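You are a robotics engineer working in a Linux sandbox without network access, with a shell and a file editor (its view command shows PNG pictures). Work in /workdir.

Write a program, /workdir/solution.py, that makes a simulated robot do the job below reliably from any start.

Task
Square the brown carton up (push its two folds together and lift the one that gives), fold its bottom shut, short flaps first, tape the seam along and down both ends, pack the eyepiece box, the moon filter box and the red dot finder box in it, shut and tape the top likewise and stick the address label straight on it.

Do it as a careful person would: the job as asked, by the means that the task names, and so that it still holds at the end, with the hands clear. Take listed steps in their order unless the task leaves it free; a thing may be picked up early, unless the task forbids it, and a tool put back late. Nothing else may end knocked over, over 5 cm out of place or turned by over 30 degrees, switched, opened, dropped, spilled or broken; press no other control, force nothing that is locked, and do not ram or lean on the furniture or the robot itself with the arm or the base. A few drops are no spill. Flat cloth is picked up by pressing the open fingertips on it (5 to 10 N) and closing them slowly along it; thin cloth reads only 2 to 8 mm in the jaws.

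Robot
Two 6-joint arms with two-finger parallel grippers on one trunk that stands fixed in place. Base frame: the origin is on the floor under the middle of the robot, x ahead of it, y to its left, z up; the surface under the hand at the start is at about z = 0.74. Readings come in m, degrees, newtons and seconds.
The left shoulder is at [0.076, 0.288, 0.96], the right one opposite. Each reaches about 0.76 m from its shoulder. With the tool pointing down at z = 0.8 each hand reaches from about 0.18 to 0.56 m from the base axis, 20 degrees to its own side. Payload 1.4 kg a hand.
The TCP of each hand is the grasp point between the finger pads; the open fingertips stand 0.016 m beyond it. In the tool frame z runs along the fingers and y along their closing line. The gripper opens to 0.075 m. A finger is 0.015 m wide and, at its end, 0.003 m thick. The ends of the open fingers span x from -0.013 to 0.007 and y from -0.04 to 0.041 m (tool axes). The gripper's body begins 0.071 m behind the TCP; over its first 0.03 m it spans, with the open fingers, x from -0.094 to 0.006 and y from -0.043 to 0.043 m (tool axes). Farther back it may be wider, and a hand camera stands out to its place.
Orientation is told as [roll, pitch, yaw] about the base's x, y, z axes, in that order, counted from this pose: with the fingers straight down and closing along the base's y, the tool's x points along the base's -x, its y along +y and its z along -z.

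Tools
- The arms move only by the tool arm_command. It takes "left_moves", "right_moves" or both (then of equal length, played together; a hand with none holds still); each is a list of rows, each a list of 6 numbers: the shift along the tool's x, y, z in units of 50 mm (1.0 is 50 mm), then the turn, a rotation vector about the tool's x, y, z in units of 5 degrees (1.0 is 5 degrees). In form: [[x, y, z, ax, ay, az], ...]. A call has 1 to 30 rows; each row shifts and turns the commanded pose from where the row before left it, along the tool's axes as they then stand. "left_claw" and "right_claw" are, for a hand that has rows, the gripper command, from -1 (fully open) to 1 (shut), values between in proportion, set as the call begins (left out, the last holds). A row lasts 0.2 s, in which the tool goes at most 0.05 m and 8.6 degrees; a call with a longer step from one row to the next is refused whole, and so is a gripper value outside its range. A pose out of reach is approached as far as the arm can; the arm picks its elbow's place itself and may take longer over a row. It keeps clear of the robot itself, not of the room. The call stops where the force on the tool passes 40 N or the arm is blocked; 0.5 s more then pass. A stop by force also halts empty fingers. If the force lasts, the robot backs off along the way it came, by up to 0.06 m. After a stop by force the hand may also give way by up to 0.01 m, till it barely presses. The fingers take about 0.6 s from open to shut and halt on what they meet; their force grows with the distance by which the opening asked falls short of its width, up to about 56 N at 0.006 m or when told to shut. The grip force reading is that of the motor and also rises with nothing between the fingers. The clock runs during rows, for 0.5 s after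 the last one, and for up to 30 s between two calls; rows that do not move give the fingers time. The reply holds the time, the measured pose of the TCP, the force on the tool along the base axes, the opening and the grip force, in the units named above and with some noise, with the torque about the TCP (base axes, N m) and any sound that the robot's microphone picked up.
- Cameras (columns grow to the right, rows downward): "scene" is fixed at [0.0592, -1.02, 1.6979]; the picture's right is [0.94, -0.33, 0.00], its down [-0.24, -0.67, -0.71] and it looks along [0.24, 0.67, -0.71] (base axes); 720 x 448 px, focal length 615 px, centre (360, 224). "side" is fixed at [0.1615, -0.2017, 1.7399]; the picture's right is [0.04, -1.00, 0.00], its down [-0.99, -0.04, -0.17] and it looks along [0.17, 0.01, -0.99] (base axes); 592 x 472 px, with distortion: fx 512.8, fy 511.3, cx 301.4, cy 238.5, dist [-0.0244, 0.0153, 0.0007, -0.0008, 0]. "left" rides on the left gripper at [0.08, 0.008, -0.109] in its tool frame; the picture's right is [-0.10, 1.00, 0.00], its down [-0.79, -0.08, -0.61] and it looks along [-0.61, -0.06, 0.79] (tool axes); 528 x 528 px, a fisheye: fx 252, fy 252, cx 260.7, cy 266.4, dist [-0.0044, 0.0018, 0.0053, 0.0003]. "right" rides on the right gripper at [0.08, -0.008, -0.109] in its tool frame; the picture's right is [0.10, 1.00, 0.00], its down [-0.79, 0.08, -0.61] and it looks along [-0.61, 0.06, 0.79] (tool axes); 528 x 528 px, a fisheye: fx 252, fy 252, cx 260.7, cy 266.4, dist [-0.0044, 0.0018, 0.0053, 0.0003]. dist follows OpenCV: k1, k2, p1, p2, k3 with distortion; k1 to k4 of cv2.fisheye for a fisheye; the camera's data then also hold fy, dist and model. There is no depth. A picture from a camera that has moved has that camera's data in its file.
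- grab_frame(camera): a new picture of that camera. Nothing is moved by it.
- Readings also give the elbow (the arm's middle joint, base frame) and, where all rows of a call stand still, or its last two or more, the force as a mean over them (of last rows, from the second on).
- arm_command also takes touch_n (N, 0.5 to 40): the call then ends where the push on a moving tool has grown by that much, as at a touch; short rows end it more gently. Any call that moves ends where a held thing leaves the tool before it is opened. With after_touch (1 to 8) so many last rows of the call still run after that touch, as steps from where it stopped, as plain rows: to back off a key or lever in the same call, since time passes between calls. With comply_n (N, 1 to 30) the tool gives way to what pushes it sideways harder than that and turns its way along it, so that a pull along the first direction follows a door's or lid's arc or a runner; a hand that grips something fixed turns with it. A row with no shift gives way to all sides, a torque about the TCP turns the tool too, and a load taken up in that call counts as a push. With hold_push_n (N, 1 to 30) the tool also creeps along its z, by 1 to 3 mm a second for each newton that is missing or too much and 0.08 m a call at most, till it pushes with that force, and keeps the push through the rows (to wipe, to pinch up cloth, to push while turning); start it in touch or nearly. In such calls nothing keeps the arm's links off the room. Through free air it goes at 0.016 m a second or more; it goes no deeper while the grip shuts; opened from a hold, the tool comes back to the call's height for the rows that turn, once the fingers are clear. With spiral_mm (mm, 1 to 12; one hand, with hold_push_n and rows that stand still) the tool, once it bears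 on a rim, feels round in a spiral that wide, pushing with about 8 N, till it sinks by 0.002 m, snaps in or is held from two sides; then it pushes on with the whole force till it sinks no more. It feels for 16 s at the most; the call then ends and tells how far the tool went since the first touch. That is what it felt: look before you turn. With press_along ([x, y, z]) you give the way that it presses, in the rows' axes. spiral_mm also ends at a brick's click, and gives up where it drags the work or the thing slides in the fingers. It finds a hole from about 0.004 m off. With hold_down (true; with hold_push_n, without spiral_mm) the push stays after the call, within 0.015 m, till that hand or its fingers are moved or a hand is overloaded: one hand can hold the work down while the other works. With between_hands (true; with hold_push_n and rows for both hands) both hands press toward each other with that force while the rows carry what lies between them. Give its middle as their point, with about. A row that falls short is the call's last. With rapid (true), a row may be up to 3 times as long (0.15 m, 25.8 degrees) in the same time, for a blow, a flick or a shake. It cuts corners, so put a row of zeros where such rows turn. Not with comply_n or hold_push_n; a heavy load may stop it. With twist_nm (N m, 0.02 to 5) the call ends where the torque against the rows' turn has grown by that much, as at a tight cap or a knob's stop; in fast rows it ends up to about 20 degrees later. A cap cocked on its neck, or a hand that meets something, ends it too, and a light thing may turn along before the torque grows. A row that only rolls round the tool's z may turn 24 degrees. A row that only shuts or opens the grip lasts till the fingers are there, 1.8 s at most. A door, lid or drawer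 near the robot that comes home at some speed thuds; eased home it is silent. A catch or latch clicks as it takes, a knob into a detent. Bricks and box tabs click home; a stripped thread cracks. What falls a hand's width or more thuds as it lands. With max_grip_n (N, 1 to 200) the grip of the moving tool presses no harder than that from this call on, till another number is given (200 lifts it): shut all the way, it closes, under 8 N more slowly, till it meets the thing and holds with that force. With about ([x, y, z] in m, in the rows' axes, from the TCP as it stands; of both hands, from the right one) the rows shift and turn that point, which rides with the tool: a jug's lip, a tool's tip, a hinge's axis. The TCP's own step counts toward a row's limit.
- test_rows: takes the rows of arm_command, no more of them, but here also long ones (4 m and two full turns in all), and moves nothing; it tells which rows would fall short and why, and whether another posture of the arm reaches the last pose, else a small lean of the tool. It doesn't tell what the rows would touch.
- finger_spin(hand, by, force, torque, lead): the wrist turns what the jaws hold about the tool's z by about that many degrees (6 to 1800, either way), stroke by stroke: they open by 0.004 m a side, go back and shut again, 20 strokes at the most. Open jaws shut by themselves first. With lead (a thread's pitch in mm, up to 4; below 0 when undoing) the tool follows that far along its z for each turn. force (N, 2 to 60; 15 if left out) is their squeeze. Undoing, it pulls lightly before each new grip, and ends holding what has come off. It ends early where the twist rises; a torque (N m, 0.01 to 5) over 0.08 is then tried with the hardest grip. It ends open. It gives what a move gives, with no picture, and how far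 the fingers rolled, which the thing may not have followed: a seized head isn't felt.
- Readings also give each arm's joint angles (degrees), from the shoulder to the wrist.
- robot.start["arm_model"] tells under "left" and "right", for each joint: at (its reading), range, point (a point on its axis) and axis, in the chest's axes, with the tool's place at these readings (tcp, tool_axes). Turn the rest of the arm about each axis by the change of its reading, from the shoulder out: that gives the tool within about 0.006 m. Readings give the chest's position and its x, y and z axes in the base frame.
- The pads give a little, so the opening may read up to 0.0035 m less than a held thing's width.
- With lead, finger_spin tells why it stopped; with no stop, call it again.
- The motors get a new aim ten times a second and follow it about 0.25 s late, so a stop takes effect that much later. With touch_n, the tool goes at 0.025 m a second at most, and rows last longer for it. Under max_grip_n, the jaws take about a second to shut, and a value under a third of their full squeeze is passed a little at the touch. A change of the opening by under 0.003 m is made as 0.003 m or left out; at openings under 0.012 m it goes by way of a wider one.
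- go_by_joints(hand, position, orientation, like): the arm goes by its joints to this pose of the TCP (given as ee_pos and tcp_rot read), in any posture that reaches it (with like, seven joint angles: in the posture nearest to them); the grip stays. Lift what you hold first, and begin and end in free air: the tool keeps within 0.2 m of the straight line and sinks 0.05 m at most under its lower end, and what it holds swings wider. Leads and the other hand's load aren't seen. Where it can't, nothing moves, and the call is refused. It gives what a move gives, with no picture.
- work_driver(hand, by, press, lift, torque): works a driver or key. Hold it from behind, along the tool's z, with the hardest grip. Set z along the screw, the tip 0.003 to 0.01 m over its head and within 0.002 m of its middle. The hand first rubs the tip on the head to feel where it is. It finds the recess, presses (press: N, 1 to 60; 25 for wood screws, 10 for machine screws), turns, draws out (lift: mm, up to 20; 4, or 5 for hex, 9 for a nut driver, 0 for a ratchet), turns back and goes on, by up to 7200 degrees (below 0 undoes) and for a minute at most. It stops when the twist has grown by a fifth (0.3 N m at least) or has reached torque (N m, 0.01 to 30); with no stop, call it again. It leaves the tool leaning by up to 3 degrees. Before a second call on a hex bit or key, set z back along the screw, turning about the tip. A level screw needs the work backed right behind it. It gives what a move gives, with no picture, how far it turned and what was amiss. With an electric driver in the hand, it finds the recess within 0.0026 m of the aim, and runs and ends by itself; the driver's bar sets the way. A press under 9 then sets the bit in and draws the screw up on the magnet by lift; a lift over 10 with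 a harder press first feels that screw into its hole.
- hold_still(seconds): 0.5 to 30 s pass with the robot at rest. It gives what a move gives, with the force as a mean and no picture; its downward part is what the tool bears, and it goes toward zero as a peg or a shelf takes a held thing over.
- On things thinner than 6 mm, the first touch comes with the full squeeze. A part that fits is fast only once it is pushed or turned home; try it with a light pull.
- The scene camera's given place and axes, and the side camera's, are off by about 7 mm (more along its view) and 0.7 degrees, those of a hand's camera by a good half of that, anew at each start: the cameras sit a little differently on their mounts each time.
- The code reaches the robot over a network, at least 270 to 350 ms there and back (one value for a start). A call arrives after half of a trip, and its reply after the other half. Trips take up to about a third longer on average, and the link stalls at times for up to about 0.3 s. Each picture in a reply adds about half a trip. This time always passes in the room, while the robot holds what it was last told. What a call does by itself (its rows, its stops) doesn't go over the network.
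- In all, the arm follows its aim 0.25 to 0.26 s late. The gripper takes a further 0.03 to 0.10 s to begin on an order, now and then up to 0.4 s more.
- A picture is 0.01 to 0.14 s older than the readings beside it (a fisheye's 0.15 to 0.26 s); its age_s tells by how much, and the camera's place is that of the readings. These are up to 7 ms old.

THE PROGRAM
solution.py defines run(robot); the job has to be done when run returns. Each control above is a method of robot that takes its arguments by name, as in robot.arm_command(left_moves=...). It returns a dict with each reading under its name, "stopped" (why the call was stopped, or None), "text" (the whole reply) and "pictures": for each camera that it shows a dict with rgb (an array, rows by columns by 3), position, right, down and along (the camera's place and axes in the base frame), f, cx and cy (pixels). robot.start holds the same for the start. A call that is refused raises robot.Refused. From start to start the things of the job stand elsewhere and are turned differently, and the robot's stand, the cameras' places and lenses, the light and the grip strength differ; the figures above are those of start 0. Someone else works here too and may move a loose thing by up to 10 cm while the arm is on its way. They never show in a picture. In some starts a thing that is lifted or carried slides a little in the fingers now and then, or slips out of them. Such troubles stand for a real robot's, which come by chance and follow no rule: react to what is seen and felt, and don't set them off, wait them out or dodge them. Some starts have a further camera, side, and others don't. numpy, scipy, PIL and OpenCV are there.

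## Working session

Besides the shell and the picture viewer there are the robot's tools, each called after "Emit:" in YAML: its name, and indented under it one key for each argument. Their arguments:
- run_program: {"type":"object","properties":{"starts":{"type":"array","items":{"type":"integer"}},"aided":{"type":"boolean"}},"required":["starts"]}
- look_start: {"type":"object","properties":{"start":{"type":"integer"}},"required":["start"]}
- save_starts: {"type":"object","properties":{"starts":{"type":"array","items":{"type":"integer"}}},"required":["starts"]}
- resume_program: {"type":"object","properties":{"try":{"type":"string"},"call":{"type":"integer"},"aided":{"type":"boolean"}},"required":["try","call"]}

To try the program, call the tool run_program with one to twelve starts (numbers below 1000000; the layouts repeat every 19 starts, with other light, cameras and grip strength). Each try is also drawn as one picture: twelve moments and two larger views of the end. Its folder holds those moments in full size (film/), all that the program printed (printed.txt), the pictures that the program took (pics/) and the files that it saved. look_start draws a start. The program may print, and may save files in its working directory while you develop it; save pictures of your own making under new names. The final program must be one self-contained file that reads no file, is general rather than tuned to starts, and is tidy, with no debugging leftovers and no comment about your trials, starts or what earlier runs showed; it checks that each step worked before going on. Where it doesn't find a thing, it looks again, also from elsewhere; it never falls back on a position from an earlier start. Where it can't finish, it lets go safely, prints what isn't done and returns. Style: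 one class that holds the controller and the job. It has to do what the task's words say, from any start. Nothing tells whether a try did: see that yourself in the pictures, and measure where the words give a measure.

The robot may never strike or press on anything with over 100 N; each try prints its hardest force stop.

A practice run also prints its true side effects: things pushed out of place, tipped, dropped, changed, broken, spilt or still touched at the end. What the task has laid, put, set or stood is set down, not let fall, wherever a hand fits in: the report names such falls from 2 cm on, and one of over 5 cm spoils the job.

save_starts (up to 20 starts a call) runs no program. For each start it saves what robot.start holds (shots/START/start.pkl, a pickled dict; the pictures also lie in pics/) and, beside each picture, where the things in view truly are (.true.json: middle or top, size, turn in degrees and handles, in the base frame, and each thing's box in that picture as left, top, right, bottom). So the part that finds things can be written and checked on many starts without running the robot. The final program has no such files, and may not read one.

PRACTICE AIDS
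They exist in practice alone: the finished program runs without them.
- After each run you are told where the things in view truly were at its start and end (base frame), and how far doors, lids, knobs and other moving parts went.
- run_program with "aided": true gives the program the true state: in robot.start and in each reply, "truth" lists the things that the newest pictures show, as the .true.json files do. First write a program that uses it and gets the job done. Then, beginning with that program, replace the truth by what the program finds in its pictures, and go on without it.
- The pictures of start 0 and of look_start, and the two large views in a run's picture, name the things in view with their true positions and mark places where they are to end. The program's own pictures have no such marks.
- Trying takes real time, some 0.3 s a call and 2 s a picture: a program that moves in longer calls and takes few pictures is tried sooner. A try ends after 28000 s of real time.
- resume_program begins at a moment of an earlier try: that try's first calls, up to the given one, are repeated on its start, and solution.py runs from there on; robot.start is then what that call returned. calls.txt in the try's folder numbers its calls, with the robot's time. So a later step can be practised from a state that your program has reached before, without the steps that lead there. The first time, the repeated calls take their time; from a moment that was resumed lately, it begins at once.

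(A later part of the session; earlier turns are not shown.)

View /workdir/v/m.png

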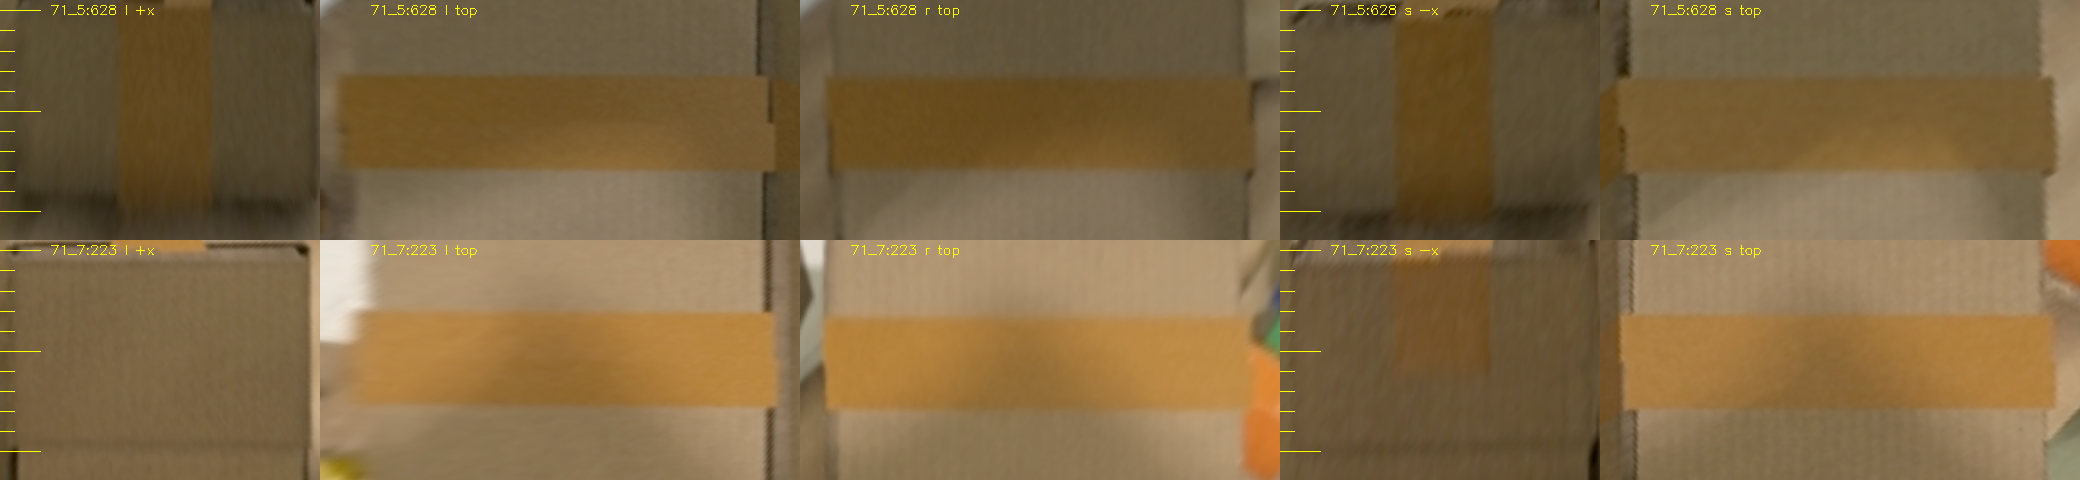

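```bash
cd /workdir && wc src/*.py && cat src/a_geometry.py src/b_things.py
```

```text
   200   1153   8116 src/a_geometry.py
   119    605   4688 src/b_things.py
   368   2395  20838 src/c_vision.py
   187   1078   9356 src/d_planning.py
   323   2598  18367 src/e_strokes.py
   318   1916  17871 src/f_control.py
   605   3400  32634 src/g_job.py
  2120  13145 111870 total
"""Erects a flat carton, tapes its bottom, packs it, tapes its top and labels it.

Lengths are in metres, forces in newtons, joint angles in radians and all other angles in degrees.
"""
import contextlib
import copy
import itertools
from collections import namedtuple
from functools import partial

import cv2
import numpy as np
from scipy.interpolate import interp1d
from scipy.sparse.csgraph import dijkstra
from scipy.spatial.transform import Rotation, Slerp

X, Y, Z = np.eye(3)
LEFT, RIGHT = HANDS = ("left", "right")
SIDE, OTHER = {LEFT: 1, RIGHT: -1}, {LEFT: RIGHT, RIGHT: LEFT}
TABLE = 0.74


# ---------------------------------------------------------------- geometry

Box = namedtuple("Box", "centre half axes")


def vec(*values):
    return np.array(values, float)


def norm(v):
    return np.linalg.norm(v, axis=-1)


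def dot(a, b):
    return (a * b).sum(-1)


def unit(v):
    return v / (norm(v)[..., None] + 1e-12)


def cos(degrees):
    return np.cos(np.radians(degrees))


def sin(degrees):
    return np.sin(np.radians(degrees))


def heading(yaw):
    return vec(cos(yaw), sin(yaw), 0)


def turn(axis, degrees):
    return Rotation.from_rotvec(np.multiply.outer(np.radians(degrees), axis)).as_matrix()


def wrapped(degrees, period=360):
    return (degrees + period / 2) % period - period / 2


def block(centre, size, axes=np.eye(3)):
    return Box(vec(*centre), vec(*size) / 2, axes)


def placed(boxes, origin, axes):
    return [Box(origin + axes @ box.centre, box.half, axes @ box.axes) for box in boxes]


def distance(points, boxes):
    """Signed distance from each point to the nearest box."""
    points = np.asarray(points, np.float32)
    nearest = np.full(points.shape[:-1], 1.0, np.float32)
    flat = points.reshape(-1, 3).T
    for centre, half, axes in boxes:
        beyond = np.abs(np.float32(axes.T) @ flat - np.float32(centre @ axes)[:, None]) - np.float32(half)[:, None]
        gap = np.sqrt((np.maximum(beyond, 0) ** 2).sum(0)) + np.minimum(beyond.max(0), 0)
        nearest = np.minimum(nearest, gap.reshape(nearest.shape))
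    return nearest


def hidden(points, eye, boxes):
    """Whether a box stands between the eye and each point."""
    result = np.zeros(len(points), bool)
    for centre, half, axes in boxes:
        start, way = (eye - centre) @ axes, (points - eye) @ axes + 1e-12
        inner = np.maximum(half - 0.0002, 0)
        near, far = (-inner - start) / way, (inner - start) / way
        enter, leave = np.minimum(near, far).max(1), np.maximum(near, far).min(1)
        result |= (enter < leave) & (enter < 1) & (leave > 0)
    return result


# ---------------------------------------------------------------- the arms

JOINT_RANGE = np.radians([[-148, 173], [-88, 118], [2, 175], [-88, 88], [2, 178], [-118, 118]])
JOINT_STIFFNESS = vec(80, 80, 80, 10, 10, 10)
UPPER_ARM, FOREARM, FOREARM_KINK = 0.264, 0.2522, np.radians(13.75)
TOOL_DOWN = np.diag([-1.0, 1.0, -1.0])
TIP = 0.016
OPEN = 0.075

Arm = namedtuple("Arm", "tcp axes pivots spindles")


def forward(hand, joints):
    """The tool's pose and each joint's place and axis, for one or many sets of joint angles."""
    side = SIDE[hand]
    q = np.moveaxis(joints, -1, 0)[..., None]
    out = X * np.cos(q[0]) - side * Y * np.sin(q[0])
    across = np.cross(Z, out)

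    def pitched(angle):
        return out * np.sin(angle) + Z * np.cos(angle)

    base = vec(0.06, 0.3 * side, 0.96) + 0 * out
    shoulder = base + 0.02 * out
    elbow = shoulder + UPPER_ARM * pitched(q[1])
    wrist = elbow + FOREARM * pitched(q[1] + q[2] - FOREARM_KINK)
    link = pitched(q[1] + q[2] + q[3])
    head = wrist + 0.074 * link
    z = link * np.sin(q[4]) - side * across * np.cos(q[4])
    unrolled = np.cross(across, link)
    x = unrolled * np.cos(q[5]) - side * np.cross(z, unrolled) * np.sin(q[5])
    return Arm(head + 0.1663 * z + 0.044 * x, np.stack([x, np.cross(z, x), z], -1),
               np.stack([base, shoulder, elbow, wrist, head, head], -2),
               np.stack([-side * Z + 0 * out, across, across, across, -side * unrolled, -side * z], -2))


def inverse(hand, tcp, axes):
    """Joint angles for one or many tool poses; NaN where the arm is too short."""
    side = SIDE[hand]
    x, z = axes[..., 0], axes[..., 2]
    head = tcp - 0.1663 * z - 0.044 * x - vec(0.06, 0.3 * side, 0.96)
    out = unit(head * vec(1, 1, 0))
    across = np.cross(Z, out)
    pitch = (np.arctan2(dot(z, out), z[..., 2]) + 1) % (2 * np.pi) - 1
    reach, rise = dot(head, out) - 0.02 - 0.074 * np.sin(pitch), head[..., 2] - 0.074 * np.cos(pitch)
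    with np.errstate(invalid="ignore"):
        bend = np.arccos((reach ** 2 + rise ** 2 - UPPER_ARM ** 2 - FOREARM ** 2) / (2 * UPPER_ARM * FOREARM))
    lift = np.arctan2(reach, rise) - np.arctan2(FOREARM * np.sin(bend), UPPER_ARM + FOREARM * np.cos(bend))
    unrolled = np.cross(across, out * np.sin(pitch)[..., None] + Z * np.cos(pitch)[..., None])
    return np.stack([-side * np.arctan2(out[..., 1], out[..., 0]), lift, bend + FOREARM_KINK,
                     pitch - lift - bend - FOREARM_KINK, np.arccos(np.clip(-side * dot(z, across), -1, 1)),
                     -side * np.arctan2(dot(x, np.cross(z, unrolled)), dot(x, unrolled))], -1)


def leeway(joints):
    """Degrees to the nearest joint limit or to the stretched elbow."""
    room = np.minimum(joints - JOINT_RANGE[:, 0], JOINT_RANGE[:, 1] - joints)
    room[..., 2] -= FOREARM_KINK + 0.1
    return np.degrees(np.nan_to_num(room.min(-1), nan=-1))


def levers(arm, point):
    """How fast a point on the hand moves with each joint."""
    return np.cross(arm.spindles, point[..., None, :] - arm.pivots)


def fingertip(axes, way, width=0.0):
    """The fingertips' foremost point along a way, from the TCP."""
    corners = [(x, y * (width / 2 + 0.003), TIP) for x in (-0.013, 0.007) for y in (-1, 1)]
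    corners = vec(*corners) @ np.swapaxes(axes, -1, -2)
    weight = np.exp(corners @ unit(way) / 0.0007)[..., None]
    return (weight * corners).sum(-2) / weight.sum(-2)


def hand_spheres(hand, width):
    """Spheres (x, y, z, radius; tool frame) that fill the fingers, the gripper's body and the camera."""
    spheres = []
    for depth, count in ((0.08, 2), (0.18, 3), (0.3, 3), (0.45, 4), (0.62, 4), (0.8, 5), (1.0, 5)):
        radius = 0.0015 + 0.0115 * depth
        for x, side in itertools.product(np.linspace(0.007 - radius, -0.007 - 0.080 * depth ** 1.25, count), (-1, 1)):
            spheres.append((x, side * (width / 2 + radius), 0.0145 - 0.0725 * depth, min(radius, 0.013 + 0.05 * x)))
    spheres += [(x, y, -0.074, 0.014) for x in np.linspace(-0.008, -0.081, 4) for y in np.linspace(-0.034, 0.034, 4)]
    spheres += [(-0.044, 0, z, 0.03) for z in (-0.1, -0.135, -0.17)]
    spheres += [(x, 0.008 * SIDE[hand], -0.113, 0.011) for x in np.linspace(0.005, 0.065, 6)]
    return vec(*spheres, (0.088, 0.008 * SIDE[hand], -0.117, 0.019))


def arm_spheres(hand, joints, tool):
    """Centres and radii of spheres that fill the whole arm, with the given ones on its tool."""
    arm = forward(hand, joints)
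    base, shoulder, elbow, wrist, head, _ = np.moveaxis(arm.pivots, -2, 0)
    across, outward = arm.spindles[..., 1, :], SIDE[hand] * arm.spindles[..., 4, :]
    knee = elbow + 0.058 * np.cross(unit(wrist - elbow), across) + 0.014 * unit(wrist - elbow)
    hinge = (elbow + knee) / 2 + 0.02 * unit(wrist - elbow)
    links = [(head + 0.045 * outward, head + 0.072 * outward, 2, 0.034), (wrist, head + 0.05 * outward, 2, 0.036),
             (knee, wrist, 7, 0.04), (hinge - 0.04 * across, hinge + 0.04 * across, 2, 0.05), (shoulder, elbow, 6, 0.045),
             (base - 0.045 * Z, base - 0.09 * Z, 2, 0.055)]
    centres = [np.linspace(start, end, count, axis=-2) for start, end, count, _ in links]
    radii = [np.full(count, radius) for _, _, count, radius in links]
    carried = arm.tcp[..., None, :] + tool[:, :3] @ np.swapaxes(arm.axes, -1, -2)
    return np.concatenate([carried] + centres, -2), np.concatenate([tool[:, 3]] + radii)


TRUNK = [block((0.03, 0, 0.8175), (0.284, 0.864, 0.079)), block((-0.045, 0, 1.3), (0.06, 0.06, 0.9))]


# ---------------------------------------------------------------- the things

LENGTH, WIDTH, HEIGHT, FLAP, PLY = 0.21, 0.15, 0.101, 0.075, 0.0035
HINGE, LID = (0.051, 0.047), 0.0527
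GOODS = {"red dot finder box": ((0.04, 0.1, 0.04), "orange"),
         "eyepiece box": ((0.044, 0.075, 0.044), "blue"),
         "moon filter box": ((0.045, 0.05, 0.025), "green")}
BOARD = (0.19, 0.12, 0.009)
LABEL = (0.076, 0.114, 0.0006)
BUTT, REEL, ROLLER = vec(-0.14, -0.017, 0), vec(0.036, 0.01, 0), vec(0.1415, -0.05, 0)


def carton_parts(corner, *flaps):
    """Four walls, four upper flaps and four lower flaps, each four in the order -y, +x, +y, -x."""
    half_side = WIDTH / 2 * heading(corner)
    corners = [x * LENGTH / 2 * X + y * half_side for x, y in ((-1, -1), (1, -1), (1, 1), (-1, 1))]
    parts = [None] * 12
    for i in range(4):
        start, end = corners[i], corners[(i + 1) % 4]
        middle, along, span = (start + end) / 2, unit(end - start), norm(end - start)
        out = vec(along[1], -along[0], 0)
        parts[i] = block(middle + out * PLY / 2, (span, PLY, HEIGHT), np.column_stack([along, -out, Z]))
        for index, up in ((i, Z), (4 + i, -Z)):
            way, face = up * cos(flaps[index]) - out * sin(flaps[index]), out * cos(flaps[index]) + up * sin(flaps[index])
            parts[4 + index] = block(middle + HINGE[i % 2] * up + FLAP / 2 * way + PLY / 2 * cos(flaps[index]) * out,
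                                     (span - 0.008, PLY, FLAP), np.column_stack([along, face, way]))
    return parts


def drum(centre, radius, height, count):
    width = 2 * radius * np.tan(np.pi / 2 / count)
    return [block(centre, (2 * radius, width, height), turn(Z, 180 * i / count)) for i in range(count)]


def solid(*size):
    return [block((0, 0, 0), size)]


def gun_parts():
    return [block((-0.088, -0.017, 0), (0.128, 0.02, 0.03)), *drum(REEL, 0.052, 0.047, 6),
            *drum(REEL, 0.035, 0.053, 5), block(ROLLER, (0.022, 0.022, 0.052))]


def feeder_parts():
    return [block((0, 0, 0), LABEL), block((0, 0.029, -0.039), (0.117, 0.107, 0.072))]


def sign_parts():
    return [block((0.074, 0, 0.128), (0.002, 0.418, 0.296), turn(Y, 30))]


def table_parts():
    """The top, from its front corner at the room's wall."""
    return [block((0.4, -0.8, -0.02), (0.8, 1.6, 0.04))]


def wall_parts():
    return [block((0.4, 0.115, 0.5), (1.6, 0.2, 1.4))]


class Thing:
    """Boxes with a state: x, y, z, yaw, pitch, roll and the numbers that its shape depends on."""

    def __init__(self, parts, position, yaw=0, pitch=0, roll=0, shape=(), colour=None):
        self.parts, self.colour = parts, colour
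        self.state = vec(*position, yaw, pitch, roll, *shape)

    @property
    def centre(self):
        return self.state[:3].copy()

    @property
    def yaw(self):
        return self.state[3]

    @property
    def axes(self):
        return Rotation.from_euler("ZYX", self.state[3:6], degrees=True).as_matrix()

    @property
    def boxes(self):
        return placed(self.parts(*self.state[6:]), self.centre, self.axes)

    def changed(self, index, values):
        other = copy.copy(self)
        other.state = self.state.copy()
        other.state[index] = values
        return other

    def posed(self, centre, axes):
        return self.changed(slice(6), np.r_[centre, Rotation.from_matrix(axes).as_euler("ZYX", degrees=True)])


class Outline:
    """Points along the edges of a thing, which follow it when its state changes."""

    def __init__(self, thing, step):
        boxes, rows = thing.boxes, []
        for (index, box), axis in itertools.product(enumerate(boxes), range(3)):
            count = int(2 * box.half[axis] / step + 0.3)
            along, first, second = np.roll(np.eye(3), -axis, 0)
            for a, b, i in itertools.product((-first, first), (-second, second), range(count)):
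                rows.append((index, a + b + along * ((2 * i + 1) / count - 1), along, a, b))
        self.owner = np.array([row[0] for row in rows])
        self.local = np.array([row[1:] for row in rows])
        points = self.of(thing)[:, 0]
        free = np.all([(self.owner == i) | (distance(points, [box]) > 0.0001) for i, box in enumerate(boxes)], 0)
        self.owner, self.local = self.owner[free], self.local[free]

    def of(self, thing):
        """For each point: its place, the way of its edge and the normals of the two faces that meet there."""
        centres, halves, axes = (np.array(column)[self.owner] for column in zip(*thing.boxes))
        edges = self.local.copy()
        edges[:, 0] *= halves
        edges = edges @ np.swapaxes(axes, 1, 2)
        edges[:, 0] += centres
        return edges
```

```bash
cd /workdir && cat src/d_planning.py src/e_strokes.py
```

```text
# ---------------------------------------------------------------- planning

ZERO = np.zeros(3)
JOINT_TRAVEL = vec(0.45, 0.4, 0.3, 0.33, 0.33, 0.3)
FEASIBLE = 30

# The point to be at. With a way, the fingertips lead along it; work holds the boxes of the thing being worked on.
Step = namedtuple("Step", "point way force twist work", defaults=(None, ZERO, np.eye(3), ()))


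def orientations(step, spins):
    """Orientations of the tool, evenly spread between straight down and level."""
    return np.concatenate([turn(heading(azimuth), lean) @ turn(Z, np.arange(0, 360, 360 / spins)) @ TOOL_DOWN
                           for lean in np.arange(0, 89, step)
                           for azimuth in np.linspace(0, 360, max(1, int(360 * sin(lean) / step)), endpoint=False)])


ANY = orientations(9, 24)


def apart(axes, other):
    """The angle between orientations."""
    return np.degrees(np.arccos(np.clip(((axes * other).sum((-1, -2)) - 1) / 2, -1, 1)))


def clearance(spheres, boxes):
    """The gap from each of an arm's spheres to the boxes. The last eight, above the elbow, can only meet the other arm."""
    centres, radii = spheres
    gaps = distance(centres, boxes) - radii
    gaps[..., -8:] = 1
    return gaps


def between_spheres(own, other):
    """For each of the own spheres the gap to the nearest of the others."""
    (a, own_radii), (b, other_radii) = own, other
    a, b = np.float32(a), np.float32(b)
    squares = (a * a).sum(-1)[..., None] + (b * b).sum(-1)[..., None, :] - 2 * a @ np.swapaxes(b, -1, -2)
    return (np.sqrt(np.abs(squares)) - np.float32(other_radii)).min(-1) - own_radii


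class Hand:
    """A hand with its opening and what it holds: a thing, given in the tool's frame, of some weight."""

    def __init__(self, name, calibration, width=0.0, held=None, weight=0.0):
        self.name, self.calibration, self.width, self.held, self.weight = name, calibration, width, held, weight
        self.tool = hand_spheres(name, width)
        if held:
            points = Outline(held, 0.03).of(held)[:, 0]
            self.tool = np.vstack([self.tool, np.c_[points, np.full(len(points), 0.002)]])

    def set(self, width, held=None, weight=0.0):
        return Hand(self.name, self.calibration, width, held, weight)

    def spheres(self, joints):
        return arm_spheres(self.name, joints, self.tool)

    def order(self, joints):
        """The readings to ask for, so that the joints truly stand so under the load."""
        if self.held:
            arm = forward(self.name, joints)
            joints = joints + levers(arm, arm.tcp + arm.axes @ self.held.centre) @ Z * self.weight / JOINT_STIFFNESS
        return joints - self.calibration.offsets(self.name)


class Reach:
    """A hand that is to pass through steps, in one of the orientations offered, with a point of its tool."""

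    def __init__(self, hand, steps, offered, dislike=0, at=ZERO, berth=0.012):
        self.hand, self.steps, self.offered, self.at, self.berth = hand, steps, offered, at, berth
        self.dislike = dislike + np.zeros(len(offered))
        self.axes, self.bias, self.cost = offered[0] if len(offered) == 1 else None, ZERO, np.inf

    def prefer(self, joints):
        """Prefers the orientations in which the first step is a short way from these joint angles."""
        way = norm((self.joints(self.steps[0], self.offered)[0] - joints) * JOINT_TRAVEL)
        self.dislike = self.dislike + np.nan_to_num(way / 0.6) ** 2

    def working_point(self, step, axes):
        return axes @ self.at if step.way is None else fingertip(axes, step.way, self.hand.width)

    def joints(self, step, axes=None):
        """The joint angles at the step, and those from which the soft joints give way to them under its force."""
        axes, point = step.twist @ (self.axes if axes is None else axes), step.point + self.bias
        joints = inverse(self.hand.name, point - self.working_point(step, axes), axes)
        return joints, joints + levers(forward(self.hand.name, joints), point) @ step.force / JOINT_STIFFNESS

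    def strain(self):
        """What each orientation costs by dislike, by nearness to the joints' limits and by giving way."""
        cost, fit = np.full(len(self.offered), np.inf), np.flatnonzero(self.dislike < FEASIBLE)
        room, lag = np.full(len(fit), 90.0), np.zeros(len(fit))
        for step in self.steps:
            joints, pushing = self.joints(step, self.offered[fit])
            order = self.hand.order(pushing)
            room = np.minimum(room, np.minimum(leeway(self.hand.order(joints)), leeway(order) + 3))
            lag = np.maximum(lag, norm(forward(self.hand.name, order).tcp - forward(self.hand.name, joints).tcp))
            fit, room, lag = fit[room > 4], room[room > 4], lag[room > 4]
        cost[fit] = self.dislike[fit] + (np.maximum(18 - room, 0) / 6) ** 2 + (np.maximum(lag - 0.085, 0) / 0.022) ** 2
        return cost

    def crowding(self, axes, boxes, others):
        """By how much the hand comes too near to the boxes, the work and the other arm, for each orientation."""
        worst = np.zeros(len(axes))
        for i in range(max(len(places) for places in [self.steps] + others)):
            step = self.steps[min(i, len(self.steps) - 1)]
            spheres = self.hand.spheres(self.joints(step, axes)[0])
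            berth = np.clip(0.13 * norm(spheres[0] - step.point) - 0.003, -0.003, self.berth)
            lack = berth - clearance(spheres, boxes + list(step.work))
            for places in others:
                lack = np.maximum(lack, self.berth - between_spheres(spheres, places[min(i, len(places) - 1)]))
            worst = np.maximum(worst, lack.max(-1))
        return worst

    def choose(self, strain, boxes, others):
        order, best = np.argsort(strain), (FEASIBLE, None)
        for chunk in np.split(order, [8, 32, *range(96, len(order), 128)]):
            chunk = chunk[strain[chunk] < best[0] - 0.05]
            if len(chunk):
                cost = strain[chunk] + (self.crowding(self.offered[chunk], boxes, others) / 0.003) ** 2
                best = min(best, (cost.min(), self.offered[chunk[cost.argmin()]]), key=lambda pair: pair[0])
        return best


def plan(reaches, boxes, parked=()):
    """Gives each reach its orientation and returns the cost, which is infinite if they cannot be done."""
    strains, least = {reach: reach.strain() for reach in reaches}, np.inf
    for order in itertools.permutations(reaches):
        others, choices = [[spheres] for spheres in parked], {}
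        for reach in order:
            cost, axes = reach.choose(strains[reach], boxes, others)
            if axes is None:
                break
            choices[reach] = cost, axes
            others.append([reach.hand.spheres(reach.joints(step, axes)[0]) for step in reach.steps])
        if not choices:
            break
        if len(choices) == len(reaches) and sum(cost for cost, _ in choices.values()) < least:
            least = sum(cost for cost, _ in choices.values())
            for reach in reaches:
                reach.cost, reach.axes = choices[reach]
    return least


def resampled(path, count):
    lengths = np.r_[0, np.cumsum(norm(np.diff(path, axis=0) * JOINT_TRAVEL) + 1e-9)]
    return np.transpose([np.interp(np.linspace(0, lengths[-1], count), lengths, joint) for joint in np.transpose(path)])


def route(hand, start, goal, boxes, other, berth):
    """Joint angles that lead the hand through free air from start to goal, or None."""
    def gaps(joints):
        spheres = hand.spheres(joints)
        return spheres[0], np.minimum(clearance(spheres, boxes), between_spheres(spheres, other))

    def free(joints):
        centres, gap = gaps(joints)
        needed = np.min([0.1 * norm(centres - place) + room - 0.004 for place, room in ends], 0)
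        return (gap > np.minimum(needed, berth)).all(-1)

    ends, nodes, chance = [gaps(start), gaps(goal)], [], np.random.default_rng(0)
    for arm in (forward(hand.name, start), forward(hand.name, goal)):
        for back, up in ((0.04, 0), (0.09, 0), (0, 0.05), (0, 0.11), (0, 0.18), (0.05, 0.05), (0.07, 0.12)):
            nodes.append(inverse(hand.name, arm.tcp - back * arm.axes[:, 2] + up * Z, arm.axes))
    high = [nodes[3], nodes[10], start, goal, inverse(hand.name, vec(0.3, 0.3 * SIDE[hand.name], 1.05), TOOL_DOWN)]
    high = np.array([node for node in high if np.isfinite(node).all()])
    scatter = chance.dirichlet(np.full(len(high), 0.5), 120) @ high + chance.normal(0, 0.2, (120, 6))
    nodes = np.vstack([nodes, scatter])
    nodes = nodes[leeway(hand.order(nodes)) > 3]
    nodes = np.vstack([start, goal, nodes[free(nodes)][:60]])
    lengths, checked = norm((nodes[:, None] - nodes) * JOINT_TRAVEL) + 0.03, set()
    while len(checked) < 400:
        before, path = dijkstra(lengths, indices=1, return_predecessors=True)[1], [0]
        if before[0] < 0:
            break
        while path[-1] != 1:
            path.append(before[path[-1]])
        for edge in zip(path, path[1:]):
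            if edge not in checked:
                checked.add(edge)
                if not free(np.linspace(*nodes[list(edge)], int(lengths[edge] / 0.018) + 2)).all():
                    lengths[edge] = lengths[edge[::-1]] = np.inf
                    break
        else:
            return nodes[path]
    return None


# ---------------------------------------------------------------- what the hands do to the carton

CORNER, FLAPS = 6, 7
FAR, LEFT_END, NEAR, RIGHT_END = range(4)
ENDS = LEFT_END, RIGHT_END
GROUND, OVERLAP = TABLE + PLY, 0.032
STANDING, RESTING = TABLE + HINGE[0] + FLAP, TABLE + LID


def lying(carton, corner):
    """The carton on its long wall, with that wall where it is and the next one at this angle."""
    def rise(angle):
        return WIDTH / 2 * (heading(carton.yaw) * cos(angle) + Z * sin(angle))

    return carton.changed([0, 1, 2, CORNER], [*(carton.centre + rise(corner) - rise(carton.state[CORNER])), corner])


def folds(carton):
    """The middles of the fold that stays on the table and of the opposite one, which rises."""
    diagonal = carton.axes @ (LENGTH / 2 * X + WIDTH / 2 * heading(carton.state[CORNER]))
    return carton.centre - diagonal, carton.centre + diagonal


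def flaps_at(carton, flaps, angle):
    return carton.changed([FLAPS + flap for flap in flaps], angle)


def leaning(about, angles, axes):
    """Each of the orientations, turned by each of the angles."""
    return (turn(about, np.array(angles, float))[:, None] @ axes).reshape(-1, 3, 3)


BOTH_WAYS = leaning(Z, (0, 180), TOOL_DOWN)


def dragging(hands, carton, target):
    """Two fingertips press on the flat carton and draw it to the target."""
    reaches = []
    for name, along in ((LEFT, -0.1), (RIGHT, 0.11)):
        start, end = (each.centre + along * heading(each.yaw) + 0.005 * Z for each in (carton, target))
        steps = [Step(start + 0.03 * Z, -Z), Step(start, -Z), Step(start, -Z, -6 * Z),
                 Step(end, -Z, -6 * Z + 2 * unit(end - start)), Step(end, -Z), Step(end + 0.03 * Z, -Z)]
        reaches.append(Reach(hands[name].set(0), steps, ANY, ((1 + ANY[:, 2, 2]) / 0.15) ** 2))
    return reaches


def squaring(hands, carton, slant=-7):
    """One fingertip on the table pushes the low fold; the other, at a slant, pushes the opposite fold towards it and lifts it."""
    along, across, start = heading(carton.yaw), heading(carton.yaw + 90), carton.state[CORNER]
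    steps, slanted = {}, turn(across, (slant - 6) * (start < 15))
    for name, fold, way in zip(HANDS, folds(carton) - vec(PLY, 0.008)[:, None] * Z, (along, -along)):
        steps[name] = [Step(fold - 0.013 * way + 0.025 * Z, -Z), Step(fold - 0.013 * way, -Z, -2.5 * Z)]
    steps[LEFT] += [steps[LEFT][1], steps[LEFT][1]._replace(force=3 * along - 2.5 * Z)]
    steps[RIGHT] += [Step(fold + shift * along + 0.001 * Z, -Z) for shift in (0.013, -0.013 - OVERLAP)]
    for corner, push, shift, lean in ((2, 12, 0, 0), (5, 14, 0, 0), (6.5, 22, 0, 0), (7, 27, 0, 0), (12, 25, 0, 0), (22, 18, 0, 0),
                                      (32, 13, 0, 0), (45, 10, 0, 0), (60, 6, 0, 0), (72, 4, 0, 0), (83, 3, 0, 2),
                                      (83, 3, 0.001, 4), (86, 3, 0.07, 15), (100, 3, 0.1, 24), (114, 3, 0.1, 26)):
        low, high = folds(lying(carton, max(corner, start))) + shift * along
        push = min(push, 500 / start) * unit(high - low)
        steps[LEFT].append(Step(low + 0.014 * Z, along, push * (X + Y), turn(across, -lean)) if shift else
                           Step(low, along, push - 2 * Z, turn(across, -lean)))
        steps[RIGHT].append(Step(high - 0.008 * Z, -along, 0.4 * Z - push))
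    steps[RIGHT][:9] = [step._replace(twist=slanted) for step in steps[RIGHT][:9]]
    pitches, reaches = np.arange(-16, 17, 4), []
    for name, lean in ((LEFT, -30), (RIGHT, 6)):
        offered = leaning(along, pitches, turn(across, lean) @ turn(Z, carton.yaw + 90) @ BOTH_WAYS)
        reaches.append(Reach(hands[name].set(0), steps[name], offered, np.repeat(pitches / 8, 2) ** 2, berth=0.008))
    return reaches


def overbending(hands, carton):
    """The fingers' slanted back takes the upper fold far past square; the other hand keeps the carton from sliding."""
    along, across, low, start = heading(carton.yaw), heading(carton.yaw + 90), folds(carton)[0], carton.state[CORNER]
    stop, presser = [], []
    for corner, gap, force, lean, back, lift in (
            (start, 0.025, 0, 20, 0.02, 0.025), (start, 0.003, 0, 20, 0.01, 0), (start, 0, 1.5, 20, 0, 0),
            (max(start + 9, 80), 0, 3, 10, 0, 0), (95, 0, 4, 0, 0, 0), (110, 0, 5, -18, 0, 0), (110, 0, 5, -24, 0.02, 0.012),
            (112, 0, 5, -26, 0.14, 0.12), (125, 0, 6, -26, 0.15, 0.13), (138, 0, 6, -26, 0.15, 0.13),
            (115, 0, 1, -24, 0.15, 0.13), (90, 0.005, 0, -20, 0.15, 0.13), (80, 0.03, 0, -20, 0.15, 0.13)):
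        bent, twist = lying(carton, corner), turn(across, lean)
        way = twist @ unit(-0.9 * along - Z)
        stop.append(Step(low - back * along + lift * Z, along, (force / 2 * along - 2 * Z) * (back == 0), work=bent.boxes))
        presser.append(Step(folds(bent)[1] - (PLY + gap) * way, None, force * way, twist))
    square_on, angles = turn(Z, carton.yaw) @ BOTH_WAYS[1], range(-24, 25, 6)
    offered = leaning(along, angles, leaning(Z, angles, square_on))
    return [Reach(hands[LEFT].set(0), stop, ANY, berth=0.004),
            Reach(hands[RIGHT].set(0), presser, offered, (apart(offered, square_on) / 12) ** 2, vec(-0.035, 0, -0.004))]


def between(start, end, share):
    return start.changed(slice(6), start.state[:6] + share * (end.state[:6] - start.state[:6]))


def raising(start, end, bend):
    """The poses in which the carton is taken from lying to standing, at first with its upper flap bent out a little."""
    poses = []
    for share in np.linspace(0, 1, 7)[1:]:
        carton = between(start, end, share)
        roll = carton.state[5]
        poses.append(carton.changed(2, TABLE + (end.centre[2] - TABLE) * cos(roll) + (start.centre[2] - TABLE) * sin(roll) + 0.008))
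    return [flaps_at(start, [NEAR], -bend), *poses, end]


def laying(start, end):
    """The poses in which the carton, tilted onto one of its open flaps, is drawn along and then rolled over that flap."""
    def on_foot(share, roll, lift=0.0):
        pose = between(start, end, share).changed(5, roll)
        return pose.changed(slice(3), (1 - share) * feet[0] + share * feet[1] - pose.axes @ foot + lift * Z)

    foot = vec(0, -WIDTH / 2 - PLY, STANDING - TABLE)
    feet = [(carton.centre + carton.axes @ foot) * (X + Y) + TABLE * Z for carton in (start, end)]
    return [on_foot(*pose) for pose in ((0, 180), (0.15, 170), (0.55, 164), (1, 160), (1, 150, -0.002), (1, 138, -0.003),
                                        (1, 126, -0.003), (1, 113), (1, 100), (1, 90))]


def pinching(hand, cartons, flap, aside):
    """A hand takes a long flap by its free edge, holds it while the carton passes through these poses, and leaves."""
    def step(carton, out):
        centre, _, axes = carton.boxes[4 + flap]
        return Step(centre + axes @ vec(aside, 0, out), twist=axes * vec(1, -1, 1), work=carton.boxes)

    steps = [step(cartons[0], 0.065), *(step(carton, 0.018) for carton in cartons), step(cartons[-1], 0.065)]
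    return Reach(hand.set(0.045), steps, leaning(Y, range(-77, 78, 7), BOTH_WAYS))


def waiting(hand, work=()):
    """A hand that keeps out of the way on its own side."""
    return Reach(hand, [Step(vec(0.33, 0.4 * SIDE[hand.name], 1.03), work=work)], ANY, 1 + ANY[:, 2, 2], berth=0.03)


def squeezing(hands, cartons, pivot, follow):
    """Two fingertips take the carton by its short walls, between which it is free to swing, and carry it along."""
    reaches = []
    for name in HANDS:
        side, steps, dislike = np.sign(cartons[0].axes[1, 0]) * SIDE[name], [], 0
        for carton, gap, push in [(cartons[0], 0.025, 0), (cartons[0], 0, 0), *((each, 0, 6.5) for each in cartons), (cartons[-1], 0.025, 0)]:
            centre, _, axes = carton.boxes[LEFT_END if side > 0 else RIGHT_END]
            inward, twist = axes[:, 1], turn(Z, follow * wrapped(carton.yaw - cartons[0].yaw))
            face = centre + axes @ vec(side * pivot[1], -PLY / 2, pivot[2])
            steps.append(Step(face - gap * inward, inward, push * (0.1 * Z - side * carton.axes[:, 0]), twist,
                              [Box(face + 0.1 * inward, vec(0.17, 0.1, 0.17), axes)]))
            slant = np.abs(inward @ twist @ ANY)  # Only a corner of the fingertip lets the carton swing.
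            dislike = np.maximum(dislike, (np.maximum(vec(0.25, 0.4, 0.6) - slant, 0) ** 2).sum(1) / 0.08 ** 2)
        reaches.append(Reach(hands[name].set(0), steps, ANY, dislike))
    return reaches


class Fold(Reach):
    """A fingertip that folds an upper flap from where it stands to a goal. Open jaws push with a pad, which does not slip."""

    def __init__(self, hand, carton, flap, goal, radius, aside=0.0):
        self.carton, self.flap, self.goal, self.radius, self.aside = carton, flap, goal, radius, aside
        self.start, self.out, self.effort = carton.state[FLAPS + flap], -carton.boxes[flap].axes[:, 1], 0.0
        steps = [self.step(self.start, 0.014, 0.028), self.step(self.start, 0.012)]
        steps += [self.step(angle) for angle in np.linspace(self.start + 15, goal, 5)]
        dislike = 0
        if hand.width:
            askew, lean = np.abs(np.cross(self.out, Z) @ ANY)[:, 1], -(self.out @ ANY)[:, 2]
            dislike = (askew / 0.25) ** 2 + ((lean - 0.35) / 0.12) ** 2
        super().__init__(hand, steps, ANY, dislike, berth=0.008)

    def step(self, angle, gap=0.0, beyond=0.0):
        boxes = flaps_at(self.carton, [self.flap], angle).boxes
        centre, _, axes = boxes[4 + self.flap]
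        point = centre + axes @ vec(self.aside, PLY / 2 + gap, self.radius + beyond - FLAP / 2)
        force = np.interp(angle, (0, 15, 45, 80), (0.5, 6.5, 6, 3.5)) if self.start < 20 else 2.5
        force = -(force + self.effort) * (gap == 0) * (axes[:, 1] + np.interp(angle, (15, 50), (0.3, 0)) * Z)
        return Step(point, -axes[:, 1], force, turn(axes[:, 0], np.interp(angle, (100, 150), (0, -16))), boxes)

    def working_point(self, step, axes):
        outward = axes[..., 1] * np.sign(axes[..., 1] @ self.out)[..., None]
        return fingertip(axes, step.way) + outward * (self.hand.width / 2 + 0.002 * (self.hand.width > 0))

    def angle(self, point):
        """The flap's angle when the fingertip is at the point."""
        centre, _, axes = flaps_at(self.carton, [self.flap], 0).boxes[4 + self.flap]
        _, out, up = (point - centre) @ axes + vec(0, PLY / 2, FLAP / 2)
        return np.degrees(np.arctan2(-out, up) + PLY / self.radius)


class Brace(Reach):
    """A fingertip across the carton from a fold, which takes that fold's push."""

    def __init__(self, hand, fold):
        opposite, self.fold = (fold.flap + 2) % 4, fold
        centre, _, axes = fold.carton.boxes[opposite]
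        self.point = centre + axes @ vec(fold.aside, -PLY / 2, 0.07 if fold.carton.state[FLAPS + opposite] < 10 else 0.038)
        super().__init__(hand, [self.step(0, 0.016, 0.028), self.step(0, 0.012), self.step(20)], ANY, berth=0.008)

    def step(self, angle, gap=0.0, beyond=0.0):
        way, pushing = self.fold.out, self.fold.step(angle, gap)
        return Step(self.point - gap * way + beyond * Z, way, -way * dot(pushing.force, way), work=pushing.work)


def folding(hands, carton, pusher, flap):
    """One hand folds a flap and the other braces the carton, so that their pushes cancel but for a twist towards square."""
    aside = np.clip(0.0008 * (90 - carton.state[CORNER]), -0.007, 0.007) * (flap in ENDS)
    fold = Fold(hands[pusher].set(0.03), carton, flap, 98 if flap in ENDS else 90, 0.06, aside)
    return [fold, Brace(hands[OTHER[pusher]].set(0), fold)]


def overfolding(hands, carton):
    """The two hands take both short flaps so far in that they spring back to level."""
    return [Fold(hands[name].set(0), carton, flap, 152, 0.053) for name, flap in zip(HANDS, ENDS)]


# ---------------------------------------------------------------- what the hands do with the tape gun and the goods

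GUN_WEIGHT, HANDLE, GUN_OPENING, ROLLER_RADIUS = 4.5, 0.022, 0.056, 0.012
HOVER, PINCH = 0.012, vec(0, 0.016 - LABEL[1] / 2, 0)
TAPING_GRIP = vec(-0.05, -0.018, -0.005), turn(Y, -10) @ BOTH_WAYS[1]
TURNING_GRIP = vec(-0.085, -0.018, -0.005), BOTH_WAYS[0]
FLOOR = TABLE + 0.009
STOWAGE = {"red dot finder box": (-0.027, 0.011, FLOOR), "eyepiece box": (0.024, 0.023, FLOOR),
           "moon filter box": (0, 0.026, FLOOR + 0.044)}
STOWING_GRIPS = (0, 0.024), (8, 0.022), (13, 0.017), (17, 0.013)
END, TOP = LENGTH / 2 + PLY + ROLLER_RADIUS, LID + ROLLER_RADIUS


def in_tool(thing, tcp, axes):
    return thing.posed((thing.centre - tcp) @ axes, axes.T @ thing.axes)


def taking(hand, things, grip):
    """Down to the grip (a place and an orientation in the thing's frame) on the thing in each of these poses."""
    steps = [Step(thing.centre + thing.axes @ grip[0] + up * Z, twist=thing.axes, work=thing.boxes) for thing in things for up in (0.06, 0)]
    return Reach(hand, steps, grip[1][None], berth=0.008)


def placing(hand, things):
    """The held thing through these poses."""
    return Reach(hand, [Step(thing.centre, twist=thing.axes) for thing in things], hand.held.axes.T[None], at=hand.held.centre, berth=0.008)


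def raised(thing, height):
    return thing.changed(2, thing.centre[2] + height)


def roller_step(carton, along, up, tilt, push=0.0, press=0.0):
    """The gun's roller along the seam from the middle and above the top; the gun leans forward by the tilt."""
    seam, level = heading(carton.yaw), turn(Z, carton.yaw)
    return Step(carton.centre + along * seam + (TOP + up) * Z, None, push * seam - press * Z,
                level @ turn(Y, tilt) @ np.column_stack([-Z, -X, Y]))


def taping(hands, carton):
    """The gun's way up the first end and on, with the other hand on both flaps; then the rest, with it beside the seam."""
    def rolling(*steps):
        return Reach(gun, [roller_step(carton, *step) for step in steps], held.axes.T[None], at=held.centre + held.axes @ ROLLER)

    def holding(along, across, force, way=-Z):
        point = carton.centre + level @ vec(along, across, LID)
        return [Step(point + 0.075 * Z, way), Step(point + 0.007 * Z, way, -0.5 * force * Z), Step(point, way, -force * Z, work=shut)]

    level, shut = turn(Z, carton.yaw), flaps_at(carton, range(4), 90).boxes
    held = hands[RIGHT].held or in_tool(Thing(gun_parts, ZERO), *TAPING_GRIP)
    gun = hands[RIGHT].set(HANDLE, held, GUN_WEIGHT)
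    gun.tool = np.vstack([gun.tool, [*(held.centre + held.axes @ BUTT), 0.036]])  # The robot keeps wide of its other arm.
    ready = holding(0.065, -0.1, 0)[0]
    return ([rolling((-END - 0.025, -0.07, -10), (-END, -0.07, -10, 7), (-END, -0.045, -10, 7, -2), (-END, -0.02, -10, 7, -2),
                     (-END, -0.018, -10, 1.5), (0.02 - END, 0.001, -10, 0.3), (0.024 - END, 0, -10, 0.5, 6), (-0.05, 0, -4, 0.7, 7)),
             Reach(hands[LEFT].set(0.072), holding(0.055, 0, 14, None), leaning(level[:, 1], range(-60, 61, 6), level @ BOTH_WAYS),
                   at=vec(-0.003, 0, TIP + 0.003))],
            [rolling((-0.05, 0, -4, 1, 7), (0, 0, 15, 1, 7), (0.04, 0, 30, 1, 7), (0.075, 0, 42, 1, 7), (END - 0.015, 0, 42, 0, 4.5),
                     (END + 0.007, -0.004, 42, 1.5, 1), (END + 0.007, -0.028, 42, 0, 1), (END, -0.028, 42, -6.5, 1),
                     (END, -0.073, 42, -6.5, 2), (END, -0.07, 32, -4),
                     (END, -0.065, 22, -4), (END + 0.02, -0.06, 36), (END + 0.02, 0.02, 42)),
             Reach(hands[LEFT].set(0), [ready] * 3 + holding(0.065, -0.05, 16), ANY)])


def box_grip(box, lean, inset):
    """A grip on the upper sides of a box, this far from the end that is on the side of the hand's camera."""
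    size = box.state[6:]
    return vec(0, size[1] / 2 - inset, size[2] / 2 + 0.004 + 0.0002 * max(lean, 0)), turn(X, lean) @ np.column_stack([Y, X, -Z])


def stowing(hand, carton, side, along, across, floor):
    """Ways to lower the held box across the carton, with the camera outside on that side, each after what it costs."""
    size, yaw = hand.held.state[6:], carton.yaw + 90 - 90 * side * np.sign(hand.held.axes[0, 1])
    for tilt in range(-21, 22, 6):
        z = floor + size[2] / 2 * cos(tilt) + size[0] / 2 * abs(sin(tilt))
        poses = [hand.held.changed(slice(6), (*(carton.centre + carton.axes @ vec(along, side * across * share, 0))[:2], height,
                                              yaw, tilt + more * np.sign(tilt), 0))
                 for share, height, more in ((0.3, 0.975, 15), (1, 0.87, 6), (1, z + HOVER + 0.007 * (floor == FLOOR), 0))]
        yield (tilt / 12) ** 2, placing(hand, poses)


def far_side(carton):
    """The long side of the carton that faces away from the left arm."""
    return np.sign(carton.axes[:, 1] @ (carton.centre - vec(0.06, 0.3, 0)))


def label_grip(azimuth, flip):
    """An orientation, in the label's axes, of jaws that close on its faces."""
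    return turn(Z, azimuth) @ turn(Y, flip) @ np.column_stack([-X, Z, Y])


def by_free_end(hand, label, grip, places, pitches, work=()):
    """Fingers at places (back, up) from the label's free end, which they bend up by one of the pitches."""
    steps = [Step(label.centre + label.axes @ (PINCH - back * grip[:, 2] + up * Z), twist=label.axes, work=work) for back, up in places]
    return Reach(hand, steps, leaning(X, -pitches, grip), ((pitches - pitches[0]) / 25) ** 2, TIP * Z, 0.008)


def peeling(hand, feeder, grip):
    return by_free_end(hand.set(0.036), feeder, grip, ((0.04, 0), (0, 0), (0.002, 0.022), (0.025, 0.1)), np.arange(10, 46, 5), feeder.boxes[1:])


def labelling(hand, label, grip):
    """Fingers that lay the label down, its far end first, and draw back from it."""
    return by_free_end(hand.set(0), label, grip, ((-0.005, 0.11), (-0.005, 0.05), (-0.002, 0.028), (0, 0.016), (0.035, 0.018), (0.06, 0.06)),
                       np.arange(20, 46, 5))


def pressing(hand, label, places, force):
    """Open fingertips that press on the label at each of the places along it."""
    steps = []
    for along in places:
        point = label.centre + along * label.axes[:, 1]
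        steps += [Step(point + 0.018 * Z), Step(point, force=-force * Z), Step(point + 0.018 * Z)]
    offered = leaning(label.axes[:, 0], range(-48, 49, 6), turn(Z, label.yaw + 90) @ BOTH_WAYS)
    return Reach(hand.set(0.04), steps, offered, ((1 + offered[:, 2, 2]) / 0.2) ** 2, vec(-0.003, 0, TIP))
```

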